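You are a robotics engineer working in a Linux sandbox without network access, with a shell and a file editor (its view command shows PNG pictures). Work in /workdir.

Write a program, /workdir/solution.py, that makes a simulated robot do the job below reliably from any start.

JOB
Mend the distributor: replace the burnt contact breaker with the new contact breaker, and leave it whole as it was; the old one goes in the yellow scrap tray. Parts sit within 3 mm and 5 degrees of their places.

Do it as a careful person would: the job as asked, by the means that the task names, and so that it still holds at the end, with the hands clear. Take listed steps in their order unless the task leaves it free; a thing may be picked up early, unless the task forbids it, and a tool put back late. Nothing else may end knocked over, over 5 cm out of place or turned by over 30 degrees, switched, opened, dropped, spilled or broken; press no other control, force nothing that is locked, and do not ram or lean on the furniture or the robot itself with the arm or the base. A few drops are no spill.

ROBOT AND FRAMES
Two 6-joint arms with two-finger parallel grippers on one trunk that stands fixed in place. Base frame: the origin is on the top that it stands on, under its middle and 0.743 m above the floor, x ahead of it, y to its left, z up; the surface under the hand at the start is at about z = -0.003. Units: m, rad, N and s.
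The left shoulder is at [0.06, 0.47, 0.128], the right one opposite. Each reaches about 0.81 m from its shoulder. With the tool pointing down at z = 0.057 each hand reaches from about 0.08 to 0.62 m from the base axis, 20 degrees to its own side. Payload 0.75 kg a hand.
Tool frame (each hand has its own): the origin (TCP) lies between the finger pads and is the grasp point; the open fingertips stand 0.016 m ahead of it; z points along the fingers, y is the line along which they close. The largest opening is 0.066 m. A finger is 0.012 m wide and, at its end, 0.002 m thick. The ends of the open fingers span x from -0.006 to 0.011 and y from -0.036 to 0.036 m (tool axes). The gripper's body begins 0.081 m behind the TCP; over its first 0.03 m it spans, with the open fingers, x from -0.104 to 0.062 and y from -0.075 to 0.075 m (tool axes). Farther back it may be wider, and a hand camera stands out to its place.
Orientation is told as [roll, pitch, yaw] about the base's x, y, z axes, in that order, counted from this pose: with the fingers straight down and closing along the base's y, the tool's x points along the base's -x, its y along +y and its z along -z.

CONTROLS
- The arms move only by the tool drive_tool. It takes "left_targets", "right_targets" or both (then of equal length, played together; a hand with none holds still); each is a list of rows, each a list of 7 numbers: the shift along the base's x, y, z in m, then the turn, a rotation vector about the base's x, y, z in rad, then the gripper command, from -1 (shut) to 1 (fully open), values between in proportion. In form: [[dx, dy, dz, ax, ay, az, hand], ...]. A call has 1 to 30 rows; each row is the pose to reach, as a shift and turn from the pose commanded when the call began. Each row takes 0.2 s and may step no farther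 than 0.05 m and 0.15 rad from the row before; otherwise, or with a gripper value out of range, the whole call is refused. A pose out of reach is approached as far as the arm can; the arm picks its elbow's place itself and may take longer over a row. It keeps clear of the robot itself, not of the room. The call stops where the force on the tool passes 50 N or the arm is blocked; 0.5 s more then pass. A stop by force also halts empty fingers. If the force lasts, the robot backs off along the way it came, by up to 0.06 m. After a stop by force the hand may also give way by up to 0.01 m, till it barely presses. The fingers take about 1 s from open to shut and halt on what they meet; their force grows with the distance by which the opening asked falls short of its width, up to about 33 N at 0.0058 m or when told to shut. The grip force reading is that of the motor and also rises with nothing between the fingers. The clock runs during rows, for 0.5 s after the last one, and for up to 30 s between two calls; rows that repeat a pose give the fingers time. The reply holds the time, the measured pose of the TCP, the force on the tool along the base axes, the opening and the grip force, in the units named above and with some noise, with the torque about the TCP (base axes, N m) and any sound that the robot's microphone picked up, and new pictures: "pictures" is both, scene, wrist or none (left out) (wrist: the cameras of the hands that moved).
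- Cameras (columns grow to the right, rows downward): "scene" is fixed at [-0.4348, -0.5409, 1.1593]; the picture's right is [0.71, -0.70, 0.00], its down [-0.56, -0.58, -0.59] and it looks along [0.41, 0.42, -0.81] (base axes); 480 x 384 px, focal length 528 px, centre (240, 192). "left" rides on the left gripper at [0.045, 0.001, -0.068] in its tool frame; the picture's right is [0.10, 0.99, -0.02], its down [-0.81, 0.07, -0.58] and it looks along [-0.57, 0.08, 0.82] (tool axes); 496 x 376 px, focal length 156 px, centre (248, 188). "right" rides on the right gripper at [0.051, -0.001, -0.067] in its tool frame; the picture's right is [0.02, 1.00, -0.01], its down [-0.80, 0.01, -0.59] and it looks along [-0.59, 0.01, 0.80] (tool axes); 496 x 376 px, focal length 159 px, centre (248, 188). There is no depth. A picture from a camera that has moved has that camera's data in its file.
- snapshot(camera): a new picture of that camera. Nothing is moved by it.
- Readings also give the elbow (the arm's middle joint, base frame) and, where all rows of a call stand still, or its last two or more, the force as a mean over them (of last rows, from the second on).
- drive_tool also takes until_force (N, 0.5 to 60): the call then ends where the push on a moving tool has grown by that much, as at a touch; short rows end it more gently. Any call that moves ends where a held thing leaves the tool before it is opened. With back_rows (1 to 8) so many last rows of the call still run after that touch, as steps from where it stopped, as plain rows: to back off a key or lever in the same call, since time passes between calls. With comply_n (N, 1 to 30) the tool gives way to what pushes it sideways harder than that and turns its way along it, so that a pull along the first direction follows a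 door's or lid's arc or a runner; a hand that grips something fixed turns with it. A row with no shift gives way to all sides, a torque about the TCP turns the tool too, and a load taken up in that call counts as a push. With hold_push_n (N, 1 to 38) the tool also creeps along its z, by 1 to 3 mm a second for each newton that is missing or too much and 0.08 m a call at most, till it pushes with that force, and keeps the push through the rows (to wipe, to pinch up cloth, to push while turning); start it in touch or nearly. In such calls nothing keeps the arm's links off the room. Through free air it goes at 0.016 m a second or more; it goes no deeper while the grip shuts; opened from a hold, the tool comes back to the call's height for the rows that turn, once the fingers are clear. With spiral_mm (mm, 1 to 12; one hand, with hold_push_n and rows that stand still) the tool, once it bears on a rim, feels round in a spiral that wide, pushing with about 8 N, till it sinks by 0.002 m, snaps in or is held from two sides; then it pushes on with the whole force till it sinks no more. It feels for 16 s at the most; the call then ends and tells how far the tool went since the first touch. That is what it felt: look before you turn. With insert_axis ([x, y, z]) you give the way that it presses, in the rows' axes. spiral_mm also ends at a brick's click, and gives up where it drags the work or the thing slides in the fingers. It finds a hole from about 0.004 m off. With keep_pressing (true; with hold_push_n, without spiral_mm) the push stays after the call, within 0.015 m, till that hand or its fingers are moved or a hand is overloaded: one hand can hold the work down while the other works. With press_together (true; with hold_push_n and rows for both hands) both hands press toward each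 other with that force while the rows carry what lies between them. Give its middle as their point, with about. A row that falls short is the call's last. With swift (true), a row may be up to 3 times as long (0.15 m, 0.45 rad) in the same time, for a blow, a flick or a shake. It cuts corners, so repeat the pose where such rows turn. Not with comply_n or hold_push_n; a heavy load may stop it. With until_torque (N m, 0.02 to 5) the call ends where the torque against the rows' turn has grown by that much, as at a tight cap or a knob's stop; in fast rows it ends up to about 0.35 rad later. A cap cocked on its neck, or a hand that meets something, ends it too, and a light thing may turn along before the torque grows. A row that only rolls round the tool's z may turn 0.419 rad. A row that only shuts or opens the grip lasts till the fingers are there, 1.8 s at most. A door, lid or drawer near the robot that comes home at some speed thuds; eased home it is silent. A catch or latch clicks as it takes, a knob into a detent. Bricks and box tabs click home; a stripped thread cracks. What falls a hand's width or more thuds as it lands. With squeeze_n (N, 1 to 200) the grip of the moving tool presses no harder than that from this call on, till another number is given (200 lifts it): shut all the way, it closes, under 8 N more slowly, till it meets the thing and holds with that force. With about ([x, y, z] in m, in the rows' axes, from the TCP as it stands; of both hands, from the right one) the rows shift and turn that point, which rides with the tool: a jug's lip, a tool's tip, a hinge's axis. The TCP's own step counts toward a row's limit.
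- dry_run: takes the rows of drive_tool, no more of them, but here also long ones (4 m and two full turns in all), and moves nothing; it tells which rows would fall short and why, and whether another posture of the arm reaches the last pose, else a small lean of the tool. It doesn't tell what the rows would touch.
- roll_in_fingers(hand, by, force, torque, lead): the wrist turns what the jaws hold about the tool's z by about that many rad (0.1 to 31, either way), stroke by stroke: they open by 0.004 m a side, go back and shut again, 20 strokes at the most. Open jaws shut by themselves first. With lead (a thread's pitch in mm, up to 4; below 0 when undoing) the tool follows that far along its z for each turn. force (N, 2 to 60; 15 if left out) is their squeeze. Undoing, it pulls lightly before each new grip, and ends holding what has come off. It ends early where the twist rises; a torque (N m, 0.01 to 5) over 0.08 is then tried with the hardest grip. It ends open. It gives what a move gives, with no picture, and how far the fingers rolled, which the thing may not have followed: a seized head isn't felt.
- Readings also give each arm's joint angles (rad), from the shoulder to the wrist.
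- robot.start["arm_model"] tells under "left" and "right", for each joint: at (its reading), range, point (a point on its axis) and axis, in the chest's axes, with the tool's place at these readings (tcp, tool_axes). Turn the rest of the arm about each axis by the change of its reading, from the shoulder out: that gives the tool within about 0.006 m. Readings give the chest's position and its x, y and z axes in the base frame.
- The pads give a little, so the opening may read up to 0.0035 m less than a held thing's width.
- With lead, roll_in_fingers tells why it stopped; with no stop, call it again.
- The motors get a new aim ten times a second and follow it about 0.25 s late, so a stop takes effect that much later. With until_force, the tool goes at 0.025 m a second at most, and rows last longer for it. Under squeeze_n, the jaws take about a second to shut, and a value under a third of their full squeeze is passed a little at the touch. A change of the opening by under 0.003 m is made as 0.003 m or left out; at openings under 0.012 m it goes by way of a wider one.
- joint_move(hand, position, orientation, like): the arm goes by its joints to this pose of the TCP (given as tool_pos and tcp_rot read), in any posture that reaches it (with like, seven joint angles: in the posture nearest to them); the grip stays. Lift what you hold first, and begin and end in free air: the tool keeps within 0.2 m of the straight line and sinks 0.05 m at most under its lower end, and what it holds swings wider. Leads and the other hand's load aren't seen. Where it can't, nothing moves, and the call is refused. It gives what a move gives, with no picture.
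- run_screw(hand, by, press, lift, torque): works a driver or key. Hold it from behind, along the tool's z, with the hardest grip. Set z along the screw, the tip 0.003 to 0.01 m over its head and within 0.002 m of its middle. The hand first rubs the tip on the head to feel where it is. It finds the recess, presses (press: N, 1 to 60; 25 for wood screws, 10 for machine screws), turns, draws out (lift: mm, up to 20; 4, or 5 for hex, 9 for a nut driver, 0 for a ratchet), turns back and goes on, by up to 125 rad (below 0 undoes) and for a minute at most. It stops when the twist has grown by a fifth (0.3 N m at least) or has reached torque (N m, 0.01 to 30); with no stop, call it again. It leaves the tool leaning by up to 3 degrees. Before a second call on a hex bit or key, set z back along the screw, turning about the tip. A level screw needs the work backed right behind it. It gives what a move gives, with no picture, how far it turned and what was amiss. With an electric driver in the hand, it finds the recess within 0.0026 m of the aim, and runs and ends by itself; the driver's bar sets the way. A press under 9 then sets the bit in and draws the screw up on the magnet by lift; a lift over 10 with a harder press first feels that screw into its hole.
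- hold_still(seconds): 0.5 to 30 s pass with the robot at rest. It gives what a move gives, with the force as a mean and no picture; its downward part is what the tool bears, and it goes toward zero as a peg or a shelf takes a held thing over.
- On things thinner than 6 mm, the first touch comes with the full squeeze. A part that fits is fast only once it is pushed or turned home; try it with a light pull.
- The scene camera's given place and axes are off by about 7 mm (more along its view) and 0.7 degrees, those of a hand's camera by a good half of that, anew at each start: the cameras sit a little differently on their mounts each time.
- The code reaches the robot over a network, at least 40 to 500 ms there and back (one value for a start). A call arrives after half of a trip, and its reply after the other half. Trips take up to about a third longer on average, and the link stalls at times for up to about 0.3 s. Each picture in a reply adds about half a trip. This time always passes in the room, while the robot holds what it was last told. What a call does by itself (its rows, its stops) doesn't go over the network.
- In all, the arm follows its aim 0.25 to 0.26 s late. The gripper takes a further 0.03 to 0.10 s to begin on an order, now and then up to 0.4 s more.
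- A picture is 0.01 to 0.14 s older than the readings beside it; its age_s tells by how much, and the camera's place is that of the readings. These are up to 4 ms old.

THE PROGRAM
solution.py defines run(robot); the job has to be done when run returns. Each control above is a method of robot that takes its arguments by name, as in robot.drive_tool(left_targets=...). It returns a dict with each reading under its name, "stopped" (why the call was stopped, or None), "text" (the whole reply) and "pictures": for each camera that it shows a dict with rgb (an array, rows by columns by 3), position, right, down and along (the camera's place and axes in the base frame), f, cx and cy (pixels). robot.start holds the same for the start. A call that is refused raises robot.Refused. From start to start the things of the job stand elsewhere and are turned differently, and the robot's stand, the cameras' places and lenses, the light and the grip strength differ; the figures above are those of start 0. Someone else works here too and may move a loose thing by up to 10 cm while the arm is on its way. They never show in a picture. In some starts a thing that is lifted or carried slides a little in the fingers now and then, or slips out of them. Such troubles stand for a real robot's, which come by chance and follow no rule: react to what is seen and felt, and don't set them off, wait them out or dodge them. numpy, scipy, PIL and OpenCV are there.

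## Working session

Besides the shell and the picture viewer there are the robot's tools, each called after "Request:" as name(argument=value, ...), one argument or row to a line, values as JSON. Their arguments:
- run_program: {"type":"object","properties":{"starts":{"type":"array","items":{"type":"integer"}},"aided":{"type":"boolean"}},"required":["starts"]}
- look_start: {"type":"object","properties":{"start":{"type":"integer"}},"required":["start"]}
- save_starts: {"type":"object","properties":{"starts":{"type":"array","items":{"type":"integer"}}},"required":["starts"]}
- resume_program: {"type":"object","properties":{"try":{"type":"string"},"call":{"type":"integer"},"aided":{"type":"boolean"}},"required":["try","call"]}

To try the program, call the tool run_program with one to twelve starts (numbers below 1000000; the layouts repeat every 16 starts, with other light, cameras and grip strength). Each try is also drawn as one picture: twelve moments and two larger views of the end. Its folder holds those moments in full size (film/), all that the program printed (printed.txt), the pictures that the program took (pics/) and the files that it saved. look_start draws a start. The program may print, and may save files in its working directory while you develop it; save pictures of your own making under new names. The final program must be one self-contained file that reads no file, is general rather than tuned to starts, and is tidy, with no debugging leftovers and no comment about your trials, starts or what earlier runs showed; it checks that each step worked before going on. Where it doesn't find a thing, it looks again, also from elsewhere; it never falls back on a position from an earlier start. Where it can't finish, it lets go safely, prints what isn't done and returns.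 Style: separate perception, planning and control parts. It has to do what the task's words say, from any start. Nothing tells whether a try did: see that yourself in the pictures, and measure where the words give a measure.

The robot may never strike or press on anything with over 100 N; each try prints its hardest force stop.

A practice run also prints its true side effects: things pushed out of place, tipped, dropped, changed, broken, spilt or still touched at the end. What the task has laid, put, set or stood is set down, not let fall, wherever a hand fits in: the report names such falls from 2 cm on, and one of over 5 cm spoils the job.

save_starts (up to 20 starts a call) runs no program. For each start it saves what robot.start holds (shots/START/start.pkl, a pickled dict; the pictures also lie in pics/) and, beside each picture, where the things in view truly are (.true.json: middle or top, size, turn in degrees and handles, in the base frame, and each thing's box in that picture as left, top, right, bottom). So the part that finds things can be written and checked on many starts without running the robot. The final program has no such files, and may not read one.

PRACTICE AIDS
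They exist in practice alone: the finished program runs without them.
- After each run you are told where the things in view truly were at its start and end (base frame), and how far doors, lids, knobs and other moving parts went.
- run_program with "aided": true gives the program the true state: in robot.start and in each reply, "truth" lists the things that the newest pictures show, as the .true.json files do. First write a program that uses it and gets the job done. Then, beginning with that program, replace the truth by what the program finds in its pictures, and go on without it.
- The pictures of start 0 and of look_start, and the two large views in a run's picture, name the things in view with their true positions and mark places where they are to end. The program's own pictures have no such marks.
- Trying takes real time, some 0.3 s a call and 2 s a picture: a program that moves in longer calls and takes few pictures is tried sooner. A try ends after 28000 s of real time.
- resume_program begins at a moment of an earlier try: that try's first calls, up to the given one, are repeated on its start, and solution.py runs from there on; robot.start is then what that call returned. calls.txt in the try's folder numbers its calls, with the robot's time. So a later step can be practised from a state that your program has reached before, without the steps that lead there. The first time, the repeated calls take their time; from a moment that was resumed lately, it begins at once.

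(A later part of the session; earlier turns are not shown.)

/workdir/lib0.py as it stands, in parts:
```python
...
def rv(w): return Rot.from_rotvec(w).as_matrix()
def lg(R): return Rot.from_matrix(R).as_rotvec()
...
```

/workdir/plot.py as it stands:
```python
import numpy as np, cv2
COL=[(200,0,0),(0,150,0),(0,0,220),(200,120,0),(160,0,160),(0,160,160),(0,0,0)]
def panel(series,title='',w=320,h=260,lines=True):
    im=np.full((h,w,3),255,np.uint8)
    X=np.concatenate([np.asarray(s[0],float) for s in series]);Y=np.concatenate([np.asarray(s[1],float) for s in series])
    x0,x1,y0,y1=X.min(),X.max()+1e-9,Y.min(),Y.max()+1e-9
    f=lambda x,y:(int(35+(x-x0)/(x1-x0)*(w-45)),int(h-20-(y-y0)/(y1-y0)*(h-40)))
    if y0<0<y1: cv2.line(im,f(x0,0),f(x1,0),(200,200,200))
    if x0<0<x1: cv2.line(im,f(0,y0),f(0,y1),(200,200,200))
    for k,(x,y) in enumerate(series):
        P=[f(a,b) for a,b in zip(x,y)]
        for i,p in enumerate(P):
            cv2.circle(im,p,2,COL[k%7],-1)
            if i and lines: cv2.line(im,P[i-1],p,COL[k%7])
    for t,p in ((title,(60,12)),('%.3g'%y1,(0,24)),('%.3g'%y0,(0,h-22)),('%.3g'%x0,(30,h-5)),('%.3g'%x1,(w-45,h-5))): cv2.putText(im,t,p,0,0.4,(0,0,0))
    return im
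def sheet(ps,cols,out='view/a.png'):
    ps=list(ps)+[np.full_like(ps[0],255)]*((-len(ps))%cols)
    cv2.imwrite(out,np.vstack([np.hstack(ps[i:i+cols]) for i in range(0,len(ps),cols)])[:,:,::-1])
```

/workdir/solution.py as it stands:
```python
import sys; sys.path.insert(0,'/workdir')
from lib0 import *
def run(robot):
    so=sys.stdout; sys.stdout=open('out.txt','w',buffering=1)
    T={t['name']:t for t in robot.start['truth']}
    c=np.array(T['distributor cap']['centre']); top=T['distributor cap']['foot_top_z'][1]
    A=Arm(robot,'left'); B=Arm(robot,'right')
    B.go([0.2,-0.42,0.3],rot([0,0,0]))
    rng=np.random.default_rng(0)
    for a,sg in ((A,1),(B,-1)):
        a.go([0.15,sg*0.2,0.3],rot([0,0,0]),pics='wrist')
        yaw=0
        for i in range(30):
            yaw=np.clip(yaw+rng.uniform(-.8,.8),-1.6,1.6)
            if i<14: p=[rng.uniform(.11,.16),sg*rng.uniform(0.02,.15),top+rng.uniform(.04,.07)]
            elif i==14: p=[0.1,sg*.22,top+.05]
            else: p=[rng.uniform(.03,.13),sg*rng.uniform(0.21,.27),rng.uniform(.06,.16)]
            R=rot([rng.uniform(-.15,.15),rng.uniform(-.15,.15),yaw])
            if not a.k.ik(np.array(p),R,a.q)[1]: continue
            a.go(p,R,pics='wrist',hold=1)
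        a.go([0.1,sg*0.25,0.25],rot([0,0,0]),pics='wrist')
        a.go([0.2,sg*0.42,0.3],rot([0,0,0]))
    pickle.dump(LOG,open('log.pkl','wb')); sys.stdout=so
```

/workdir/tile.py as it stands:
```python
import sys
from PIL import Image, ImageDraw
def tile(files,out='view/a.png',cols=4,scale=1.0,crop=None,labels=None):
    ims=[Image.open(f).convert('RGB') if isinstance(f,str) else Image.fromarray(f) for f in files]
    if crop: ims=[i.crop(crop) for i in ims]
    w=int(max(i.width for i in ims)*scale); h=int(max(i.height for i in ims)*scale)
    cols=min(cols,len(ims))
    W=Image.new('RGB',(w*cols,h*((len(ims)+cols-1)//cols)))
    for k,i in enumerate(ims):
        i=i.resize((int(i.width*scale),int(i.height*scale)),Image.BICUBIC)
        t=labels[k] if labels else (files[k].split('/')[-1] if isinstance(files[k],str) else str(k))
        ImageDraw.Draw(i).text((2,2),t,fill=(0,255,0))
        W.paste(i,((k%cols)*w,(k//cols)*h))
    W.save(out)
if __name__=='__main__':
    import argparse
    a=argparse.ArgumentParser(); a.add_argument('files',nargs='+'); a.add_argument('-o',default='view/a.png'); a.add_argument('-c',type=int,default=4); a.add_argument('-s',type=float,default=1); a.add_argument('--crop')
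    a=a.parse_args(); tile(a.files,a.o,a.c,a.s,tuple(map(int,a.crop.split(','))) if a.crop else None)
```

```bash
cd /workdir
cat > ba0.py <<'EOF'
import numpy as np, cv2, pickle, sys, time
from lib0 import *
def camR(p): return Rot.from_matrix(np.array([p['right'],p['down'],p['along']]).T).as_matrix()
sift=cv2.SIFT_create(contrastThreshold=0.015,enable_precise_upscale=True)
def feats(p):
    g=cv2.cvtColor(p['rgb'],cv2.COLOR_RGB2GRAY)
    m=np.full(g.shape,255,np.uint8)
    for sg in(-1,1):
        cv2.fillPoly(m,[np.array([[248+sg*40,140],[248+sg*260,195],[248+sg*260,380],[248+sg*85,380]])],0)
    k,d=sift.detectAndCompute(g,m)
    d=np.sqrt(d/d.sum(1,keepdims=True))
    uv=np.array([x.pt for x in k])
    return (uv+0.5-[p['cx'],p['cy']])/p['f'],d
def tracks(P):
    F=[feats(p) for p in P]; par={}
    def find(a):
        while par.setdefault(a,a)!=a: par[a]=par[par[a]]; a=par[a]
        return a
    for i in range(len(P)):
        for j in range(i):
            D=F[i][1]@F[j][1].T; b=D.argmax(1); a=np.arange(len(b))
            top=np.sort(D,1)[:,-2:]; ok=(D.argmax(0)[b]==a)&((1-top[:,1])<0.6*(1-top[:,0]))
            a,b=a[ok],b[ok]
            if len(a)<20: continue
            E,m=cv2.findEssentialMat(F[i][0][a],F[j][0][b],np.eye(3),cv2.RANSAC,0.999,0.8/P[i]['f'])
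            if m is None or m.sum()<20: continue
            m=m.ravel()>0
            for x,y in zip(a[m],b[m]): par[find((i,x))]=find((j,y))
    G={}
    for k in list(par): G.setdefault(find(k),[]).append(k)
    ci=[];pi=[];uv=[];n=0
    for g in G.values():
        if len(g)<3 or len({i for i,_ in g})<len(g): continue
        for i,x in g: ci.append(i);pi.append(n);uv.append(F[i][0][x])
        n+=1
    return np.array(ci),np.array(pi),np.array(uv)
def tri(C,R,ci,pi,uv):
    d=np.einsum('nij,nj->ni',R[ci],np.c_[uv,np.ones(len(uv))]); d/=np.linalg.norm(d,axis=1)[:,None]
    M=np.eye(3)-d[:,:,None]*d[:,None]; n=pi.max()+1
    A=np.zeros((n,3,3));b=np.zeros((n,3))
    np.add.at(A,pi,M+1e-4*np.eye(3)); np.add.at(b,pi,np.einsum('nij,nj->ni',M,C[ci])+1e-4*(C[ci]+d*1.))
    return np.linalg.solve(A,b[...,None])[...,0]
def skew(v):
    z=np.zeros(len(v)); return np.stack([z,-v[:,2],v[:,1],v[:,2],z,-v[:,0],-v[:,1],v[:,0],z],1).reshape(-1,3,3)
def reduced(C,R,X,ci,pi,uv,f,sig):
    v=X[pi]-C[ci]; x=np.einsum('nji,nj->ni',R[ci],v); z=np.maximum(x[:,2],0.01)
    r=(x[:,:2]/z[:,None]-uv)*f[ci,None]; e=np.linalg.norm(r,axis=1)
    Jp=np.zeros((len(z),2,3));Jp[:,0,0]=Jp[:,1,1]=1/z;Jp[:,:,2]=-x[:,:2]/z[:,None]**2; Jp*=f[ci,None,None]
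    w=(x[:,2]>0.02)/np.sqrt(1+(e/sig)**2)/0.3
    JX=np.einsum('nij,nkj->nik',Jp,R[ci])*w[:,None,None]; JC=np.concatenate([-JX,JX@skew(v)],2); r=r*w[:,None]
    nc,n=len(C),len(X)
    U=np.zeros((nc,6,6));V=np.tile(np.eye(3)*10,(n,1,1));gc=np.zeros((nc,6));gx=np.zeros((n,3));W=np.zeros((nc,6,n,3))
    np.add.at(U,ci,JC.transpose(0,2,1)@JC);np.add.at(V,pi,JX.transpose(0,2,1)@JX)
    np.add.at(gc,ci,np.einsum('nij,ni->nj',JC,r));np.add.at(gx,pi,np.einsum('nij,ni->nj',JX,r))
    W[ci,:,pi,:]=JC.transpose(0,2,1)@JX; W=W.reshape(nc*6,n,3); Vi=np.linalg.inv(V)
    Y=np.einsum('anj,njk->ank',W,Vi).reshape(nc*6,-1); W=W.reshape(nc*6,-1)
    from scipy.linalg import block_diag
    H=block_diag(*U)-Y@W.T; g=gc.ravel()-Y@gx.ravel()
    back=lambda dc:-np.einsum('nij,nj->ni',Vi,gx+(dc@W).reshape(n,3))
    return H,g,back,e
def load(run):
    L=pickle.load(open(run+'/log.pkl','rb')); V=[];seen=set()
    for d in L:
        for h in('left','right'):
            if h in d.get('pictures',{}) and (d['time_s'],h) not in seen: V.append((h,d,d['pictures'][h])); seen.add((d['time_s'],h))
    return L,V
if __name__=='__main__':
  for run in sys.argv[1:]:
    L,V=load(run); P=[v[2] for v in V]; t=time.time()
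    ci,pi,uv=tracks(P); print(len(P),pi.max(),len(pi),time.time()-t)
    C0=np.array([p['position'] for p in P]);Rr=np.array([camR(p) for p in P]);f=np.array([p['f'] for p in P])
    C=C0.copy();R=Rr.copy()
    for it,sig in enumerate([10,10,8,6,5,4,3,2,2,1,1,1,.5,.5,.5,.5,.5,.5]):
        if it in(0,3,6,9): X=tri(C,R,ci,pi,uv)
        H,g,back,e=reduced(C,R,X,ci,pi,uv,f,sig)
        w=np.tile(np.r_[[1/0.005**2]*3,[1/0.06**2]*3],len(C)); pr=np.c_[C-C0,lg(R@Rr.transpose(0,2,1))].ravel()
        dc=-np.linalg.solve(H+np.diag(w),g+w*pr); X=X+back(dc); dc=dc.reshape(-1,6); C=C+dc[:,:3];R=rv(dc[:,3:])@R
    print('median err',np.median(e),(e<1).mean(),time.time()-t)
    pickle.dump((ci,pi,uv,C,R,X,e),open(run+'/ba.pkl','wb'))
EOF
python3 ba0.py runs/005_start{0,6,13,17}
python3 -c "
from ba0 import *
run='runs/005_start0'
L,V=load(run); ci,pi,uv,C,R,X,e=pickle.load(open(run+'/ba.pkl','rb'))
np.set_printoptions(precision=1,suppress=True,floatmode='fixed')
for i,(h,d,p) in enumerate(V):
    if i%3==0: print(h,((ci==i)&(e<1)).sum(),np.array(d[h+'_tool_pos'])*100,round(d[h+'_tcp_rot'][2],1),(C[i]-p['position'])*1000,np.degrees(lg(R[i]@camR(p).T)))
"
```

```text
66 1580 8198 15.121500968933105
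median err 0.22974677864346085 0.8757013905830691 16.24774742126465
66 2052 10103 33.15789747238159
median err 0.22826876778552563 0.8815203404929229 34.65747666358948
66 1897 9959 21.43485450744629
median err 0.24738547953214415 0.8633396927402349 22.742029666900635
66 1530 7536 22.460615158081055
median err 0.2420973287569831 0.8736730360934183 23.421419620513916
left 115 [27.6  8.6 31.2] -0.0 [-5.3 -3.7 -4.4] [ 3.0 -0.1 -3.1]
left 142 [12.3  3.1 20.5] 0.2 [-6.3  0.4 -3.1] [ 2.1 -1.1 -4.2]
left 157 [13.0  2.7 20.7] 0.6 [-6.4 -1.5 -3.9] [ 2.1 -1.2 -4.2]
left 168 [15.2 14.2 21.5] 1.1 [-3.1 -4.4 -2.9] [ 2.3 -1.0 -4.4]
left 125 [11.6  8.1 22.1] 0.3 [-4.1 -0.1 -2.7] [ 2.6 -1.6 -4.2]
left 119 [15.7  8.5 21.1] -0.4 [-3.8  2.0 -1.0] [ 2.6 -0.9 -4.4]
left 38 [ 4.2 25.5 16.0] 0.9 [ 1.1 -2.1 -0.0] [ 1.5 -1.1 -5.0]
left 16 [ 7.3 26.9  7.0] 1.6 [-0.3  0.4  2.1] [ 1.6 -1.3 -5.8]
left 96 [ 5.6 22.9 14.9] 0.2 [0.4 1.0 0.2] [ 2.0 -1.8 -5.0]
left 84 [11.4 22.5 10.6] -0.1 [-0.9  3.8  2.1] [ 2.7 -0.9 -5.4]
left 70 [ 6.6 24.2 11.3] -0.0 [-0.5  4.4  2.0] [ 2.0 -0.8 -5.6]
left 81 [ 9.9 25.3 25.1] 0.0 [ 1.7  0.0 -0.3] [ 2.4 -1.2 -4.1]
right 169 [14.4 -4.5 21.4] 1.0 [ 2.1 -1.2 -0.1] [-0.9  0.4  0.9]
right 150 [14.2 -4.8 22.1] 0.7 [ 3.3 -1.6  0.2] [-0.9  0.5  0.8]
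right 142 [15.3 -3.9 20.5] 0.8 [ 3.3 -1.7  1.3] [-1.0  0.5  0.7]
right 125 [ 13.2 -15.2  21.0] 1.5 [ 1.3 -0.0 -0.2] [-1.1  0.8  1.0]
right 133 [15.3 -3.4 22.5] 1.5 [ 1.5 -1.1 -0.1] [-1.0  0.7  0.7]
right 143 [ 11.2 -22.4  13.4] 1.4 [0.4 0.2 1.3] [-1.0  0.8  1.3]
right 49 [  3.9 -23.6   7.3] 1.6 [0.7 2.2 3.2] [-0.8  0.4  1.6]
right 112 [ 11.0 -27.3   9.8] 1.6 [0.2 2.3 1.7] [-1.2  0.6  1.4]
right 141 [  6.3 -22.7  12.9] 1.4 [2.2 1.5 2.5] [-0.8  0.3  1.3]
right 95 [  9.3 -25.0   7.1] 1.6 [0.0 1.8 2.4] [-1.0  0.7  1.6]
```

```bash
cd /workdir && cat > an1.py <<'EOF'
from ba0 import *
from scipy.optimize import least_squares
np.set_printoptions(precision=2,suppress=True,floatmode='fixed',linewidth=200)
for s in (0,6,13,17):
    run=f'runs/005_start{s}'
    L,V=load(run); ci,pi,uv,C,R,X,e=pickle.load(open(run+'/ba.pkl','rb'))
    for h in ('left','right'):
        k=Kin(L[0],h); I=[i for i,v in enumerate(V) if v[0]==h and ((ci==i)&(e<1)).sum()>60]
        Q=[];Tc=[];G=[];TAU=[]
        for i in I:
            d,p=V[i][1:]; tp=np.array(d[h+'_tool_pos']); tR=rot(d[h+'_tcp_rot']); Tc.append((tR.T@(p['position']-tp),tR.T@camR(p)))
        tc=np.mean([t[0] for t in Tc],0); Rc=Rot.from_matrix([t[1] for t in Tc]).mean().as_matrix()
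        for i in I:
            d,p=V[i][1:]; tR=camR(p)@Rc.T; tp=p['position']-tR@tc
            q=k.ik(tp,tR,np.array(d[h+'_joint angles'])[J6])[0]; Q.append(q)
            J=k.fk(q,True)[2]; G.append(J[2]); TAU.append(J.T@np.r_[d[h+'_contact_force'],d[h+'_moment']])
        def res(x,use):
            x=x*use; out=[]
            for i,q,g,tau in zip(I,Q,G,TAU):
                p,Rr=k.fk(q+x[:6]+np.r_[0,x[19]*g[1],x[20]*g[2],0,0,0]+x[21:27]*np.tanh(tau/0.3)+x[27:33]*(q-Q[0])+np.r_[0,0,0,x[33]*np.tanh(g[3]/.005),x[34]*np.tanh(g[4]/.005),0])
                c=p+Rr@(tc+x[6:9]); Rr=Rr@rv(x[9:12])@Rc
                c=(1+x[18])*rv(x[15:18])@(c-[.1,0,.2])+x[12:15]+[.1,0,.2]; Rr=rv(x[15:18])@Rr
                out.append(np.r_[(c-C[i])*1000,np.degrees(lg(Rr@R[i].T))*4])
            return np.r_[np.ravel(out),x*np.r_[[10]*6,[100]*3,[50]*3,[10]*7,[5]*16]]
        for name,u in (('rigid',list(range(6,19))),('off',list(range(19))),('off+sag',list(range(21))),('+tau',list(range(27))),('+gain',list(range(21))+list(range(27,33))),('+wg',list(range(21))+[33,34])):
            use=np.zeros(35);use[u]=1
            r=least_squares(res,np.zeros(35),args=(use,),max_nfev=6,method='trf')
            print(s,h,name,r.fun[:-35].reshape(-1,6).std(0)/[1,1,1,4,4,4], *( (np.degrees(r.x[:6]),r.x[6:9]*1000,r.x[18:21]*100) if name=='off+sag' else ()))
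EOF
python3 an1.py
```

```text
0 left rigid [1.43 0.78 1.48 0.36 0.35 0.56]
0 left off [0.18 0.29 0.19 0.06 0.03 0.04]
0 left off+sag [0.18 0.29 0.19 0.06 0.03 0.04] [ 0.82  0.41  0.44 -2.87  0.78 -2.66] [ 4.89 -0.76  0.17] [-0.88 -0.03 -0.58]
0 left +tau [0.18 0.28 0.19 0.05 0.04 0.04]
0 left +gain [0.17 0.28 0.18 0.06 0.03 0.03]
0 left +wg [0.18 0.29 0.19 0.06 0.03 0.04]
0 right rigid [0.65 0.55 0.89 0.13 0.30 0.29]
0 right off [0.21 0.20 0.17 0.04 0.03 0.03]
0 right off+sag [0.21 0.20 0.17 0.04 0.03 0.03] [ 0.04 -0.26  0.15 -1.38  1.17 -0.79] [-1.87  0.37  2.88] [-0.95  0.12 -0.64]
0 right +tau [0.20 0.20 0.17 0.04 0.03 0.02]
0 right +gain [0.20 0.20 0.17 0.04 0.03 0.03]
0 right +wg [0.20 0.20 0.17 0.04 0.03 0.03]
6 left rigid [1.46 0.53 1.39 0.39 0.16 0.57]
6 left off [0.23 0.18 0.29 0.04 0.05 0.06]
6 left off+sag [0.24 0.18 0.28 0.03 0.05 0.06] [-0.33 -0.52  0.29 -2.65  0.31  0.54] [-0.74 -3.51  8.05] [0.69 0.45 0.16]
6 left +tau [0.24 0.18 0.27 0.03 0.05 0.06]
6 left +gain [0.22 0.16 0.28 0.03 0.05 0.06]
6 left +wg [0.23 0.17 0.28 0.03 0.05 0.06]
6 right rigid [0.83 1.21 1.27 0.25 0.49 0.55]
6 right off [0.26 0.27 0.20 0.04 0.04 0.03]
6 right off+sag [0.25 0.26 0.18 0.04 0.04 0.04] [ 0.57 -0.59  0.30  2.00 -2.26  2.50] [-1.09 -2.99  0.76] [0.50 0.14 1.00]
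6 right +tau [0.26 0.26 0.18 0.04 0.04 0.03]
6 right +gain [0.24 0.22 0.20 0.04 0.04 0.03]
6 right +wg [0.25 0.26 0.18 0.04 0.04 0.03]
13 left rigid [0.54 0.88 1.35 0.20 0.41 0.14]
13 left off [0.31 0.30 0.33 0.06 0.04 0.07]
13 left off+sag [0.30 0.27 0.28 0.06 0.04 0.07] [-0.90 -0.14 -0.15 -0.10  1.95 -2.04] [-0.56  0.61  4.62] [-2.16 -1.03 -0.33]
13 left +tau [0.31 0.24 0.28 0.06 0.04 0.06]
13 left +gain [0.31 0.26 0.27 0.05 0.03 0.06]
13 left +wg [0.30 0.27 0.28 0.06 0.04 0.07]
13 right rigid [1.56 0.85 1.03 0.51 0.26 0.84]
13 right off [0.28 0.20 0.22 0.03 0.02 0.04]
13 right off+sag [0.28 0.20 0.22 0.03 0.02 0.04] [ 0.24  0.19 -0.21  3.30  1.05  1.20] [ 3.89  6.99 -2.54] [-2.63 -0.21  0.34]
13 right +tau [0.28 0.20 0.22 0.03 0.02 0.03]
13 right +gain [0.27 0.17 0.21 0.03 0.02 0.04]
13 right +wg [0.28 0.20 0.22 0.03 0.02 0.04]
17 left rigid [0.42 0.32 0.82 0.11 0.16 0.12]
17 left off [0.23 0.27 0.28 0.05 0.05 0.04]
17 left off+sag [0.22 0.26 0.28 0.05 0.05 0.04] [-0.44 -0.01 -0.68  0.76 -0.37 -2.64] [ 3.62 -3.36 -5.19] [ 1.96 -0.01 -0.95]
17 left +tau [0.22 0.25 0.27 0.05 0.05 0.04]
17 left +gain [0.20 0.25 0.26 0.05 0.05 0.04]
17 left +wg [0.22 0.26 0.28 0.05 0.05 0.04]
17 right rigid [0.50 0.70 0.98 0.18 0.44 0.15]
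17 right off [0.19 0.26 0.19 0.04 0.04 0.03]
17 right off+sag [0.18 0.26 0.19 0.04 0.04 0.03] [ 0.37 -0.38  0.17 -0.37 -2.03  2.34] [-0.83  4.16 -3.38] [ 1.70 -0.38  0.43]
17 right +tau [0.18 0.26 0.18 0.04 0.04 0.02]
17 right +gain [0.18 0.26 0.19 0.04 0.04 0.03]
17 right +wg [0.18 0.26 0.18 0.04 0.04 0.03]
```

```bash
cd /workdir && mkdir -p src
cat > src/00_head.py <<'EOF'
"""Replace the contact breaker of an ignition distributor.

The arms first calibrate themselves from their own pictures.  Cap, rotor arm and dust
shield are then taken off and parked, the burnt breaker is laid in the scrap tray, the
new one is set on its pins, and shield, rotor and cap go back on.

Parts of this file: geometry, robot model, perception, planning, control, job.
"""
import itertools

import cv2
import numpy as np
from scipy import ndimage
from scipy.linalg import block_diag
from scipy.spatial.transform import Rotation

MM = 0.001
DEG = np.pi / 180
UP = np.array([0.0, 0.0, 1.0])


class StepFailed(Exception):
    """A step of the job did not work out."""


# ======================================================================================
# Geometry: poses are 4 x 4 matrices
# ======================================================================================

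def rotation(vector):
    return Rotation.from_rotvec(vector).as_matrix()


def rotation_vector(matrix):
    return Rotation.from_matrix(matrix).as_rotvec()


def rot_y(angle):
    c, s = np.cos(angle), np.sin(angle)
    return np.array([[c, 0, s], [0, 1, 0], [-s, 0, c]])


def rot_z(angle):
    c, s = np.cos(angle), np.sin(angle)
    return np.array([[c, -s, 0], [s, c, 0], [0, 0, 1]])


def pose(position=(0, 0, 0), axes=np.eye(3)):
    frame = np.eye(4)
    frame[:3, :3], frame[:3, 3] = axes, position
    return frame


def inverse(frame):
    return pose(-frame[:3, :3].T @ frame[:3, 3], frame[:3, :3].T)


def apply(frame, points):
    return np.asarray(points, float) @ frame[:3, :3].T + frame[:3, 3]


def shifted(frame, shift):
    return pose(frame[:3, 3] + shift, frame[:3, :3])


def at_height(frame, height):
    return shifted(frame, UP * (height - frame[2, 3]))


def difference(target, frame):
    """Shift and turn, in base axes, that take `frame` to `target`."""
    return np.r_[target[:3, 3] - frame[:3, 3], rotation_vector(target[:3, :3] @ frame[:3, :3].T)]


def displaced(frame, step):
    return pose(frame[:3, 3] + step[:3], rotation(step[3:6]) @ frame[:3, :3])


def wrap(angle, period=2 * np.pi):
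    return (angle + period / 2) % period - period / 2


def unit(vectors):
    return vectors / np.maximum(np.linalg.norm(vectors, axis=-1, keepdims=True), 1e-12)


def heading(frame):
    """Turn of a frame about the vertical, read from its y axis."""
    return np.arctan2(-frame[0, 1], frame[1, 1])


def tilt(frame):
    return np.arccos(np.clip(frame[2, 2], -1, 1))


def pointing_down(position, yaw, lean=(0, 0, 0)):
    """Tool pose with the fingers down, turned by `yaw` and then by the vector `lean`."""
    return pose(position, rotation(lean) @ rot_z(yaw) @ np.diag([-1.0, 1.0, -1.0]))


def cross_matrices(v):
    zero = np.zeros(len(v))
    return np.stack([zero, -v[:, 2], v[:, 1], v[:, 2], zero, -v[:, 0],
                     -v[:, 1], v[:, 0], zero], 1).reshape(-1, 3, 3)


EOF
cat > src/10_model.py <<'EOF'
# ======================================================================================
# Robot model
# ======================================================================================

class Kinematics:
    """One arm: waist, shoulder, elbow and a spherical wrist, with its calibration."""

    def __init__(self, start, hand):
        model = start["arm_model"][hand]
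        real = [i for i, axis in enumerate(model["axis"]) if np.any(axis)]
        chest = UP * start["chest position"][2]
        points = np.array(model["point"])[real] + chest
        tool = pose(np.array(model["tcp"]) + chest, np.array(model["tool_axes"]).T)
        self.shoulder = points[1]
        self.lengths = np.linalg.norm(np.diff([*points[[1, 2, 4]], tool[:3, 3]], axis=0), axis=1)
        joints = self.joints(tool)
        sense = np.sign(np.sum(self.jacobian(joints)[3:].T * np.array(model["axis"])[real], 1))
        room = (np.array(model["range"]) - np.array(model["at"])[:, None])[real]
        self.limits = np.sort(joints[:, None] + sense[:, None] * room, axis=1)
        self.nominal_mount = inverse(read_tool(start, hand)) @ read_camera(start["pictures"][hand])
        self.errors = np.zeros(12)  # six encoder offsets, then the camera's shift and turn

    def chain(self, q):
        """Elbow, wrist centre, tool pose and joint axes."""
        waist = rot_z(q[0])
        forearm = waist @ rot_y(q[1] + q[2]) @ rot_z(q[3])
        tool = forearm @ rot_y(q[4]) @ rot_z(q[5])
        elbow = self.shoulder + self.lengths[0] * (waist @ rot_y(q[1]))[:, 2]
        wrist = elbow + self.lengths[1] * forearm[:, 2]
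        axes = np.array([UP, waist[:, 1], waist[:, 1], forearm[:, 2], forearm[:, 1], tool[:, 2]])
        return elbow, wrist, pose(wrist + self.lengths[2] * tool[:, 2], tool), axes

    def tool(self, q):
        return self.chain(q)[2]

    def jacobian(self, q):
        elbow, wrist, tool, axes = self.chain(q)
        pivots = np.array([self.shoulder, self.shoulder, elbow, wrist, wrist, wrist])
        return np.vstack([np.cross(axes, tool[:3, 3] - pivots).T, axes.T])

    def joints(self, tool):
        """Joint angles for a tool pose; the elbow is straight where it is too far away."""
        upper, fore, hand = self.lengths
        reach = tool[:3, 3] - hand * tool[:3, 2] - self.shoulder
        waist = np.arctan2(reach[1], reach[0])
        elbow = np.arccos(np.clip((reach @ reach - upper ** 2 - fore ** 2) / (2 * upper * fore), -1, 1))
        shoulder = (np.arctan2(np.hypot(*reach[:2]), reach[2])
                    - np.arctan2(fore * np.sin(elbow), upper + fore * np.cos(elbow)))
        w = (rot_z(waist) @ rot_y(shoulder + elbow)).T @ tool[:3, :3]
        return np.array([waist, shoulder, elbow, np.arctan2(w[1, 2], w[0, 2]),
                         np.arccos(np.clip(w[2, 2], -1, 1)), np.arctan2(w[2, 1], -w[2, 0])])

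    @property
    def offsets(self):
        return self.errors[:6]

    def camera(self, read_joints, errors=None):
        """True pose of the hand's camera at these joint readings."""
        errors = self.errors if errors is None else errors
        return self.tool(read_joints + errors[:6]) @ displaced(self.nominal_mount, errors[6:])

    def margin(self, tool):
        """How far (rad) the arm stays from its joint stops and singular postures."""
        q = self.joints(tool)
        read = q - self.offsets
        return min(np.min(read - self.limits[:, 0]), np.min(self.limits[:, 1] - read),
                   q[2] - 0.25, q[4] - 0.2, 1.5 - abs(q[3]))


def read_tool(reply, hand):
    axes = Rotation.from_euler("xyz", reply[hand + "_tcp_rot"]).as_matrix()
    return pose(reply[hand + "_tool_pos"], axes @ np.diag([-1.0, 1.0, -1.0]))


def read_camera(picture):
    axes = np.array([picture["right"], picture["down"], picture["along"]]).T
    return pose(picture["position"], Rotation.from_matrix(axes).as_matrix())


EOF
cat > src/20_calib.py <<'EOF'
# ======================================================================================
# Perception: pictures and self-calibration
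# ======================================================================================

class View:
    """A picture of a hand camera, with the joint readings at which it was taken."""

    def __init__(self, kin, picture, opening):
        self.kin = kin
        self.rgb = np.ascontiguousarray(picture["rgb"], dtype=np.uint8)
        self.focal = picture["f"]
        self.centre = np.array([picture["cx"], picture["cy"]]) - 0.5
        self.opening = opening
        self.read_joints = kin.joints(read_camera(picture) @ inverse(kin.nominal_mount))
        self.locate()

    def locate(self):
        """Take the camera's and the tool's pose from the present calibration."""
        self.camera = self.kin.camera(self.read_joints)
        self.tool = self.kin.tool(self.read_joints + self.kin.offsets)
        self.eye = self.camera[:3, 3]

    def project(self, points):
        local = (np.asarray(points) - self.eye) @ self.camera[:3, :3]
        return local[..., :2] / np.maximum(local[..., 2:], 1e-3) * self.focal + self.centre

    def rays(self, pixels):
        flat = (np.asarray(pixels, float) - self.centre) / self.focal
        return np.concatenate([flat, np.ones_like(flat[..., :1])], -1) @ self.camera[:3, :3].T

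    def on_level(self, pixels, height):
        """Where the rays through these pixels meet a horizontal plane."""
        rays = self.rays(pixels)
        return self.eye + rays * (height - self.eye[2]) / np.minimum(rays[..., 2:], -1e-3)

    def finger_mask(self):
        m = np.zeros(self.rgb.shape[:2], np.uint8)
        for sg in (-1, 1):
            cv2.fillPoly(m, [np.array([[248+sg*40,140],[248+sg*260,195],[248+sg*260,380],[248+sg*85,380]])], 1)
        return m > 0


class Calibrator:
    """Bundle adjustment of encoder offsets and camera mounts on natural features."""

    PRIOR = np.r_[np.array([0.7, 0.7, 0.7, 2.5, 2.5, 2.5]) * DEG, [4 * MM] * 3, [0.4 * DEG] * 3]
    JITTER = np.r_[[0.15 * MM] * 3, [0.02 * DEG] * 3]
    PIXEL_NOISE = 0.3

    def __init__(self, kinematics):
        self.kinematics = list(kinematics)
        self.sift = cv2.SIFT_create(nfeatures=900, contrastThreshold=0.012, enable_precise_upscale=True)
        self.views, self.features, self.links = [], [], []
        self.cloud = np.zeros((0, 3))

    def add(self, view):
        """Match a new picture against all earlier ones."""
        grey = cv2.cvtColor(view.rgb, cv2.COLOR_RGB2GRAY)
        keys, descriptors = self.sift.detectAndCompute(grey, np.uint8(~view.finger_mask()))
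        if len(keys) < 20:
            return
        spots = (np.array([key.pt for key in keys]) - view.centre) / view.focal
        descriptors = np.sqrt(descriptors / descriptors.sum(1, keepdims=True))
        for index, (old_spots, old_descriptors) in enumerate(self.features):
            new, old = self._match(descriptors, old_descriptors)
            if len(new) < 18:
                continue
            _, good = cv2.findEssentialMat(spots[new], old_spots[old], np.eye(3),
                                           cv2.RANSAC, 0.99, 0.8 / view.focal, 200)
            if good is not None and good.sum() >= 16:
                good = good.ravel() > 0
                self.links += [((len(self.views), a), (index, b)) for a, b in zip(new[good], old[good])]
        self.views.append(view)
        self.features.append((spots, descriptors))

    @staticmethod
    def _match(first, second):
        likeness = first @ second.T
        rows, best = np.arange(len(first)), likeness.argmax(1)
        runner_up, winner = np.partition(likeness, -2, axis=1)[:, -2:].T
        clear = (likeness.argmax(0)[best] == rows) & (1 - winner < 0.6 * (1 - runner_up))
        return rows[clear], best[clear]

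    def _tracks(self):
        """View index, point index and image position of every observation."""
        parent = {}

        def root(node):
            while parent.setdefault(node, node) != node:
                parent[node] = parent[parent[node]]
                node = parent[node]
            return node

        for a, b in self.links:
            parent[root(a)] = root(b)
        groups = {}
        for node in list(parent):
            groups.setdefault(root(node), []).append(node)
        tracks = [g for g in groups.values() if len(g) >= 3 and len({v for v, _ in g}) == len(g)]
        if len(tracks) < 40:
            raise StepFailed("too few features to calibrate the arms")
        rows = np.array([(v, n, *self.features[v][0][k]) for n, g in enumerate(tracks) for v, k in g])
        return rows[:, 0].astype(int), rows[:, 1].astype(int), rows[:, 2:]

    @staticmethod
    def _triangulate(cameras, point, spots):
        rays = unit(np.einsum("nij,nj->ni", cameras[:, :3, :3], np.c_[spots, np.ones(len(spots))]))
        eyes = cameras[:, :3, 3]
        across = np.eye(3) - rays[:, :, None] * rays[:, None]
        a, b = np.zeros((point.max() + 1, 3, 3)), np.zeros((point.max() + 1, 3))
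        np.add.at(a, point, across + 1e-4 * np.eye(3))
        np.add.at(b, point, np.einsum("nij,nj->ni", across, eyes) + 1e-4 * (eyes + rays))
        return np.linalg.solve(a, b[..., None])[..., 0]

    def _reduced_system(self, cameras, cloud, view, point, spots, softness):
        """Normal equations for the camera poses, with the points eliminated."""
        focal = np.array([v.focal for v in self.views])[view]
        axes, sight = cameras[view, :3, :3], cloud[point] - cameras[view, :3, 3]
        local = np.einsum("nji,nj->ni", axes, sight)
        depth = np.maximum(local[:, 2:], 0.01)
        residual = (local[:, :2] / depth - spots) * focal[:, None]
        miss = np.linalg.norm(residual, axis=1)
        weight = (local[:, 2] > 0.02) / np.hypot(1, miss / softness) / self.PIXEL_NOISE
        lens = np.concatenate([np.eye(2) / depth[:, None], (-local[:, :2] / depth ** 2)[..., None]], 2)
        by_point = lens @ axes.transpose(0, 2, 1) * (focal * weight)[:, None, None]
        by_camera = np.concatenate([-by_point, by_point @ cross_matrices(sight)], 2)
        residual = residual * weight[:, None]
        n_views, n_points = len(cameras), len(cloud)
        cc, pp = np.zeros((n_views, 6, 6)), np.tile(10 * np.eye(3), (n_points, 1, 1))
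        c_pull, p_pull = np.zeros((n_views, 6)), np.zeros((n_points, 3))
        np.add.at(cc, view, by_camera.transpose(0, 2, 1) @ by_camera)
        np.add.at(pp, point, by_point.transpose(0, 2, 1) @ by_point)
        np.add.at(c_pull, view, np.einsum("nij,ni->nj", by_camera, residual))
        np.add.at(p_pull, point, np.einsum("nij,ni->nj", by_point, residual))
        cp = np.zeros((n_views, 6, n_points, 3))
        cp[view, :, point, :] = by_camera.transpose(0, 2, 1) @ by_point
        cp, pp_inverse = cp.reshape(-1, n_points, 3), np.linalg.inv(pp)
        gain = np.einsum("anj,njk->ank", cp, pp_inverse).reshape(6 * n_views, -1)
        cp = cp.reshape(6 * n_views, -1)

        def point_step(camera_step):
            return -np.einsum("nij,nj->ni", pp_inverse, p_pull + (camera_step @ cp).reshape(-1, 3))

        spread = np.sqrt(np.trace(pp_inverse, axis1=1, axis2=2))
        return block_diag(*cc) - gain @ cp.T, c_pull.ravel() - gain @ p_pull.ravel(), point_step, miss, spread

    def _sensitivity(self):
        """Change of every camera pose with the arms' errors and with its own reading noise."""
        by_errors = np.zeros((len(self.views), 6, len(self.kinematics), 12))
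        for n, view in enumerate(self.views):
            for k, nudge in enumerate(1e-5 * np.eye(12)):
                nudged = view.kin.camera(view.read_joints, view.kin.errors + nudge)
                by_errors[n, :, self.kinematics.index(view.kin), k] = difference(nudged, view.camera) / 1e-5
        return np.hstack([by_errors.reshape(6 * len(self.views), -1), np.eye(6 * len(self.views))])

    def solve(self):
        """Update the arms' calibration and the cloud of well-measured points."""
        view, point, spots = self._tracks()
        jitter = np.zeros((len(self.views), 6))
        stiffness = np.r_[np.tile(self.PRIOR, len(self.kinematics)), np.tile(self.JITTER, len(self.views))] ** -2
        for round_, softness in enumerate([12, 10, 8, 6, 4, 3, 2, 1.5, 1, 1, 0.7, 0.5, 0.5, 0.5, 0.5, 0.5]):
            cameras = np.array([displaced(v.camera, j) for v, j in zip(self.views, jitter)])
            if round_ in (0, 2, 4, 6, 9):
                cloud = self._triangulate(cameras[view], point, spots)
                chain = self._sensitivity()
            hessian, pull, point_step, miss, spread = self._reduced_system(
                cameras, cloud, view, point, spots, softness)
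            state = np.r_[np.ravel([kin.errors for kin in self.kinematics]), jitter.ravel()]
            step = -np.linalg.solve(chain.T @ hessian @ chain + np.diag(stiffness),
                                    chain.T @ pull + stiffness * state)
            cloud = cloud + point_step(chain @ step)
            for n, kin in enumerate(self.kinematics):
                kin.errors = kin.errors + step[12 * n:12 * n + 12]
            jitter += step[12 * len(self.kinematics):].reshape(-1, 6)
            for v in self.views:
                v.locate()
        if np.median(miss) > 0.8:
            raise StepFailed("the calibration of the arms does not fit the pictures")
        share = np.bincount(point, miss < 1.0) / np.bincount(point)
        self.cloud = cloud[(spread < 4 * MM) & (share > 0.75)]


EOF
cat > build.py <<'EOF'
import glob
open('/workdir/prog.py','w').write(''.join(open(f).read() for f in sorted(glob.glob('/workdir/src/*.py'))).rstrip('\n')+'\n')
EOF
python3 build.py && cat > t1.py <<'EOF'
from prog import *
import pickle,time
np.set_printoptions(precision=2,suppress=True,floatmode='fixed',linewidth=200)
for s in (0,6,13,17):
    L=pickle.load(open(f'runs/005_start{s}/log.pkl','rb'))
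    for sub in (1,3):
        K={h:Kinematics(L[0],h) for h in('left','right')}
        cal=Calibrator(K.values()); t=time.time()
        for d in L[1::sub]:
            for h in K:
                if h in d.get('pictures',{}): cal.add(View(K[h],d['pictures'][h],d[h+'_gripper_width']))
        t1=time.time(); cal.solve()
        for h,k in K.items():
            T=pointing_down([.12,.03,.1],0)
            print(s,len(cal.views),h[0],k.errors[:6]/DEG,k.errors[6:9]/MM,k.errors[9:]/DEG,'tcp',difference(k.tool(k.joints(T)+k.offsets),T)[:3]/MM,len(cal.cloud),'%.1f %.1f'%(t1-t,time.time()-t1))
        if sub==1: pickle.dump((K,cal.views,cal.cloud),open(f'runs/005_start{s}/cal.pkl','wb'))
print(k.limits,k.lengths)
EOF
python3 t1.py
```

```text
0 66 l [-1.22  0.21  0.59  3.01  0.72  2.62] [ 5.32 -0.87 -0.13] [-0.12  0.39  0.08] tcp [-0.02  5.47 -4.24] 770 13.3 1.4
0 66 r [ 0.46  0.20  0.05 -1.26  1.20 -0.83] [-2.76  0.09  1.34] [-0.37 -0.18 -0.02] tcp [-0.25 -4.46 -1.92] 770 13.3 1.4
0 24 l [-1.12  0.14  0.56  2.89  0.72  2.75] [ 5.31 -1.14 -0.76] [-0.15  0.37  0.08] tcp [ 0.35  5.37 -3.58] 202 2.5 0.2
0 24 r [ 0.42  0.40 -0.44 -1.33  1.62 -0.82] [-2.36  0.13  1.20] [-0.45 -0.12 -0.02] tcp [ 0.46 -3.97 -1.10] 202 2.5 0.2
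6 66 l [-0.21 -0.51  0.36  2.59  0.24 -0.56] [-0.81 -3.68  8.47] [-0.25  0.00  0.02] tcp [6.65 3.26 2.34] 724 16.8 1.4
6 66 r [-0.04 -0.62  0.10  2.05 -2.26  2.40] [-1.41 -2.98  0.96] [ 0.09 -0.17  0.09] tcp [-5.66  8.48  5.29] 724 16.8 1.4
6 24 l [-0.26 -0.72  0.47  2.54  0.27 -0.62] [-0.68 -3.90  8.14] [-0.30 -0.03  0.02] tcp [5.97 3.72 3.44] 237 2.9 0.2
6 24 r [-0.02 -0.26 -0.41  2.20 -1.95  2.50] [-0.81 -3.15 -0.37] [ 0.05 -0.28  0.09] tcp [-6.26  9.53  4.74] 237 2.9 0.2
13 66 l [ 0.19 -0.06 -0.17  0.04  1.94  2.00] [-0.41  0.82  5.61] [-0.30  0.44  0.04] tcp [0.81 6.07 1.38] 658 14.4 1.4
13 66 r [-0.94 -0.10 -0.24  3.33  1.28  1.09] [ 4.92  6.78 -2.93] [ 0.18 -0.18 -0.02] tcp [-3.57 -2.76  2.47] 658 14.4 1.4
13 24 l [ 0.19 -0.03 -0.35 -0.04  2.18  1.94] [-0.11  1.28  5.71] [-0.21  0.39  0.04] tcp [0.54 5.95 2.11] 250 2.7 0.2
13 24 r [-0.85 -0.16 -0.29  3.31  1.33  1.23] [ 5.54  7.62 -2.65] [ 0.26 -0.27 -0.03] tcp [-4.28 -2.63  3.27] 250 2.7 0.3
17 66 l [ 0.40  0.21 -0.58 -0.75 -0.27  2.77] [ 3.89 -3.19 -5.40] [-0.31  0.21  0.10] tcp [ 1.14 -3.63  1.24] 654 14.9 1.3
17 66 r [ 0.29 -0.25  0.02 -0.34 -2.00  2.33] [-0.99  4.26 -3.38] [ 0.09 -0.03  0.02] tcp [-0.60  7.12  2.22] 654 14.9 1.3
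17 24 l [ 0.40  0.16 -0.62 -0.80 -0.21  2.77] [ 3.92 -2.96 -4.40] [-0.26  0.10  0.10] tcp [ 0.99 -3.69  1.88] 205 2.6 0.2
17 24 r [ 0.26 -0.19 -0.08 -0.34 -1.96  2.27] [-0.53  4.41 -2.81] [ 0.08 -0.09  0.02] tcp [-0.27  7.37  2.27] 205 2.6 0.2
[[-3.05  3.05]
 [-1.62  1.42]
 [-0.16  2.91]
 [-3.05  3.05]
 [-1.83  2.20]
 [-3.05  3.06]] [0.31 0.30 0.20]
```

```bash
cd /workdir && cat > vis.py <<'EOF'
from prog import *
import pickle
from tile import tile
np.set_printoptions(precision=2,suppress=True,floatmode='fixed',linewidth=200)
def circle(r,z,c=(0,0),n=60,a0=0,a1=2*np.pi):
    a=np.linspace(a0,a1,n); return np.c_[c[0]+r*np.cos(a),c[1]+r*np.sin(a),np.full(n,z)]
def zoom(v,p,rad,size=400,pts=(),gamma=1.0,upright=False):
    """virtual camera looking at p; field +-rad metres"""
    p=np.array(p,float); z=unit(p-v.eye); x=unit(np.cross(z,UP)) if upright else unit(np.cross(v.camera[:3,1],z)); y=np.cross(z,x); D=np.linalg.norm(p-v.eye)
    g=(np.arange(size)-(size-1)/2)/(size/2)*rad
    W=p+g[None,:,None]*x+g[:,None,None]*y; uv=v.project(W).astype(np.float32)
    im=cv2.remap(v.rgb,uv[...,0],uv[...,1],cv2.INTER_CUBIC)
    if gamma!=1: im=(255*(im/255)**gamma).astype(np.uint8)
    cols=[(0,255,0),(0,255,255),(255,0,255),(255,255,0)]
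    for k,P in enumerate(pts):
        if len(P)==0: continue
        d=np.atleast_2d(P)-v.eye; s=D/(d@z)
        for a,b in zip((d@x)*s,(d@y)*s):
            cv2.circle(im,(int(16*(a/rad*size/2+(size-1)/2)),int(16*(b/rad*size/2+(size-1)/2))),8,cols[k%4],-1,cv2.LINE_AA,4)
    return im
EOF
python3 -c "
from vis import *
K,V,X=pickle.load(open('runs/005_start6/cal.pkl','rb'))
c=np.array([.143,.056,0]); s=0.084/0.075
ims=[]
for i in (4,9,18,20,23,27,36,52):
    v=V[i]; P=np.vstack([circle(r*s*MM,0.096+z*s*MM,c) for r,z in((37.5,0),(37.5,30),(27,60))]+[circle(5*s*MM,.183,c,20)])
    ims.append(zoom(v,c+[0,0,.125],0.075,pts=[P],upright=True,gamma=.8))
tile(ims,cols=4)
T=X[(X[:,0]>0)&(X[:,0]<.24)&(abs(X[:,1])<.35)&(abs(X[:,2])<.02)]; print(len(T),np.percentile(T[:,2]/MM,[10,25,50,75]))
"
```

```text
156 [-5.20 -3.90 -2.67  2.20]
```

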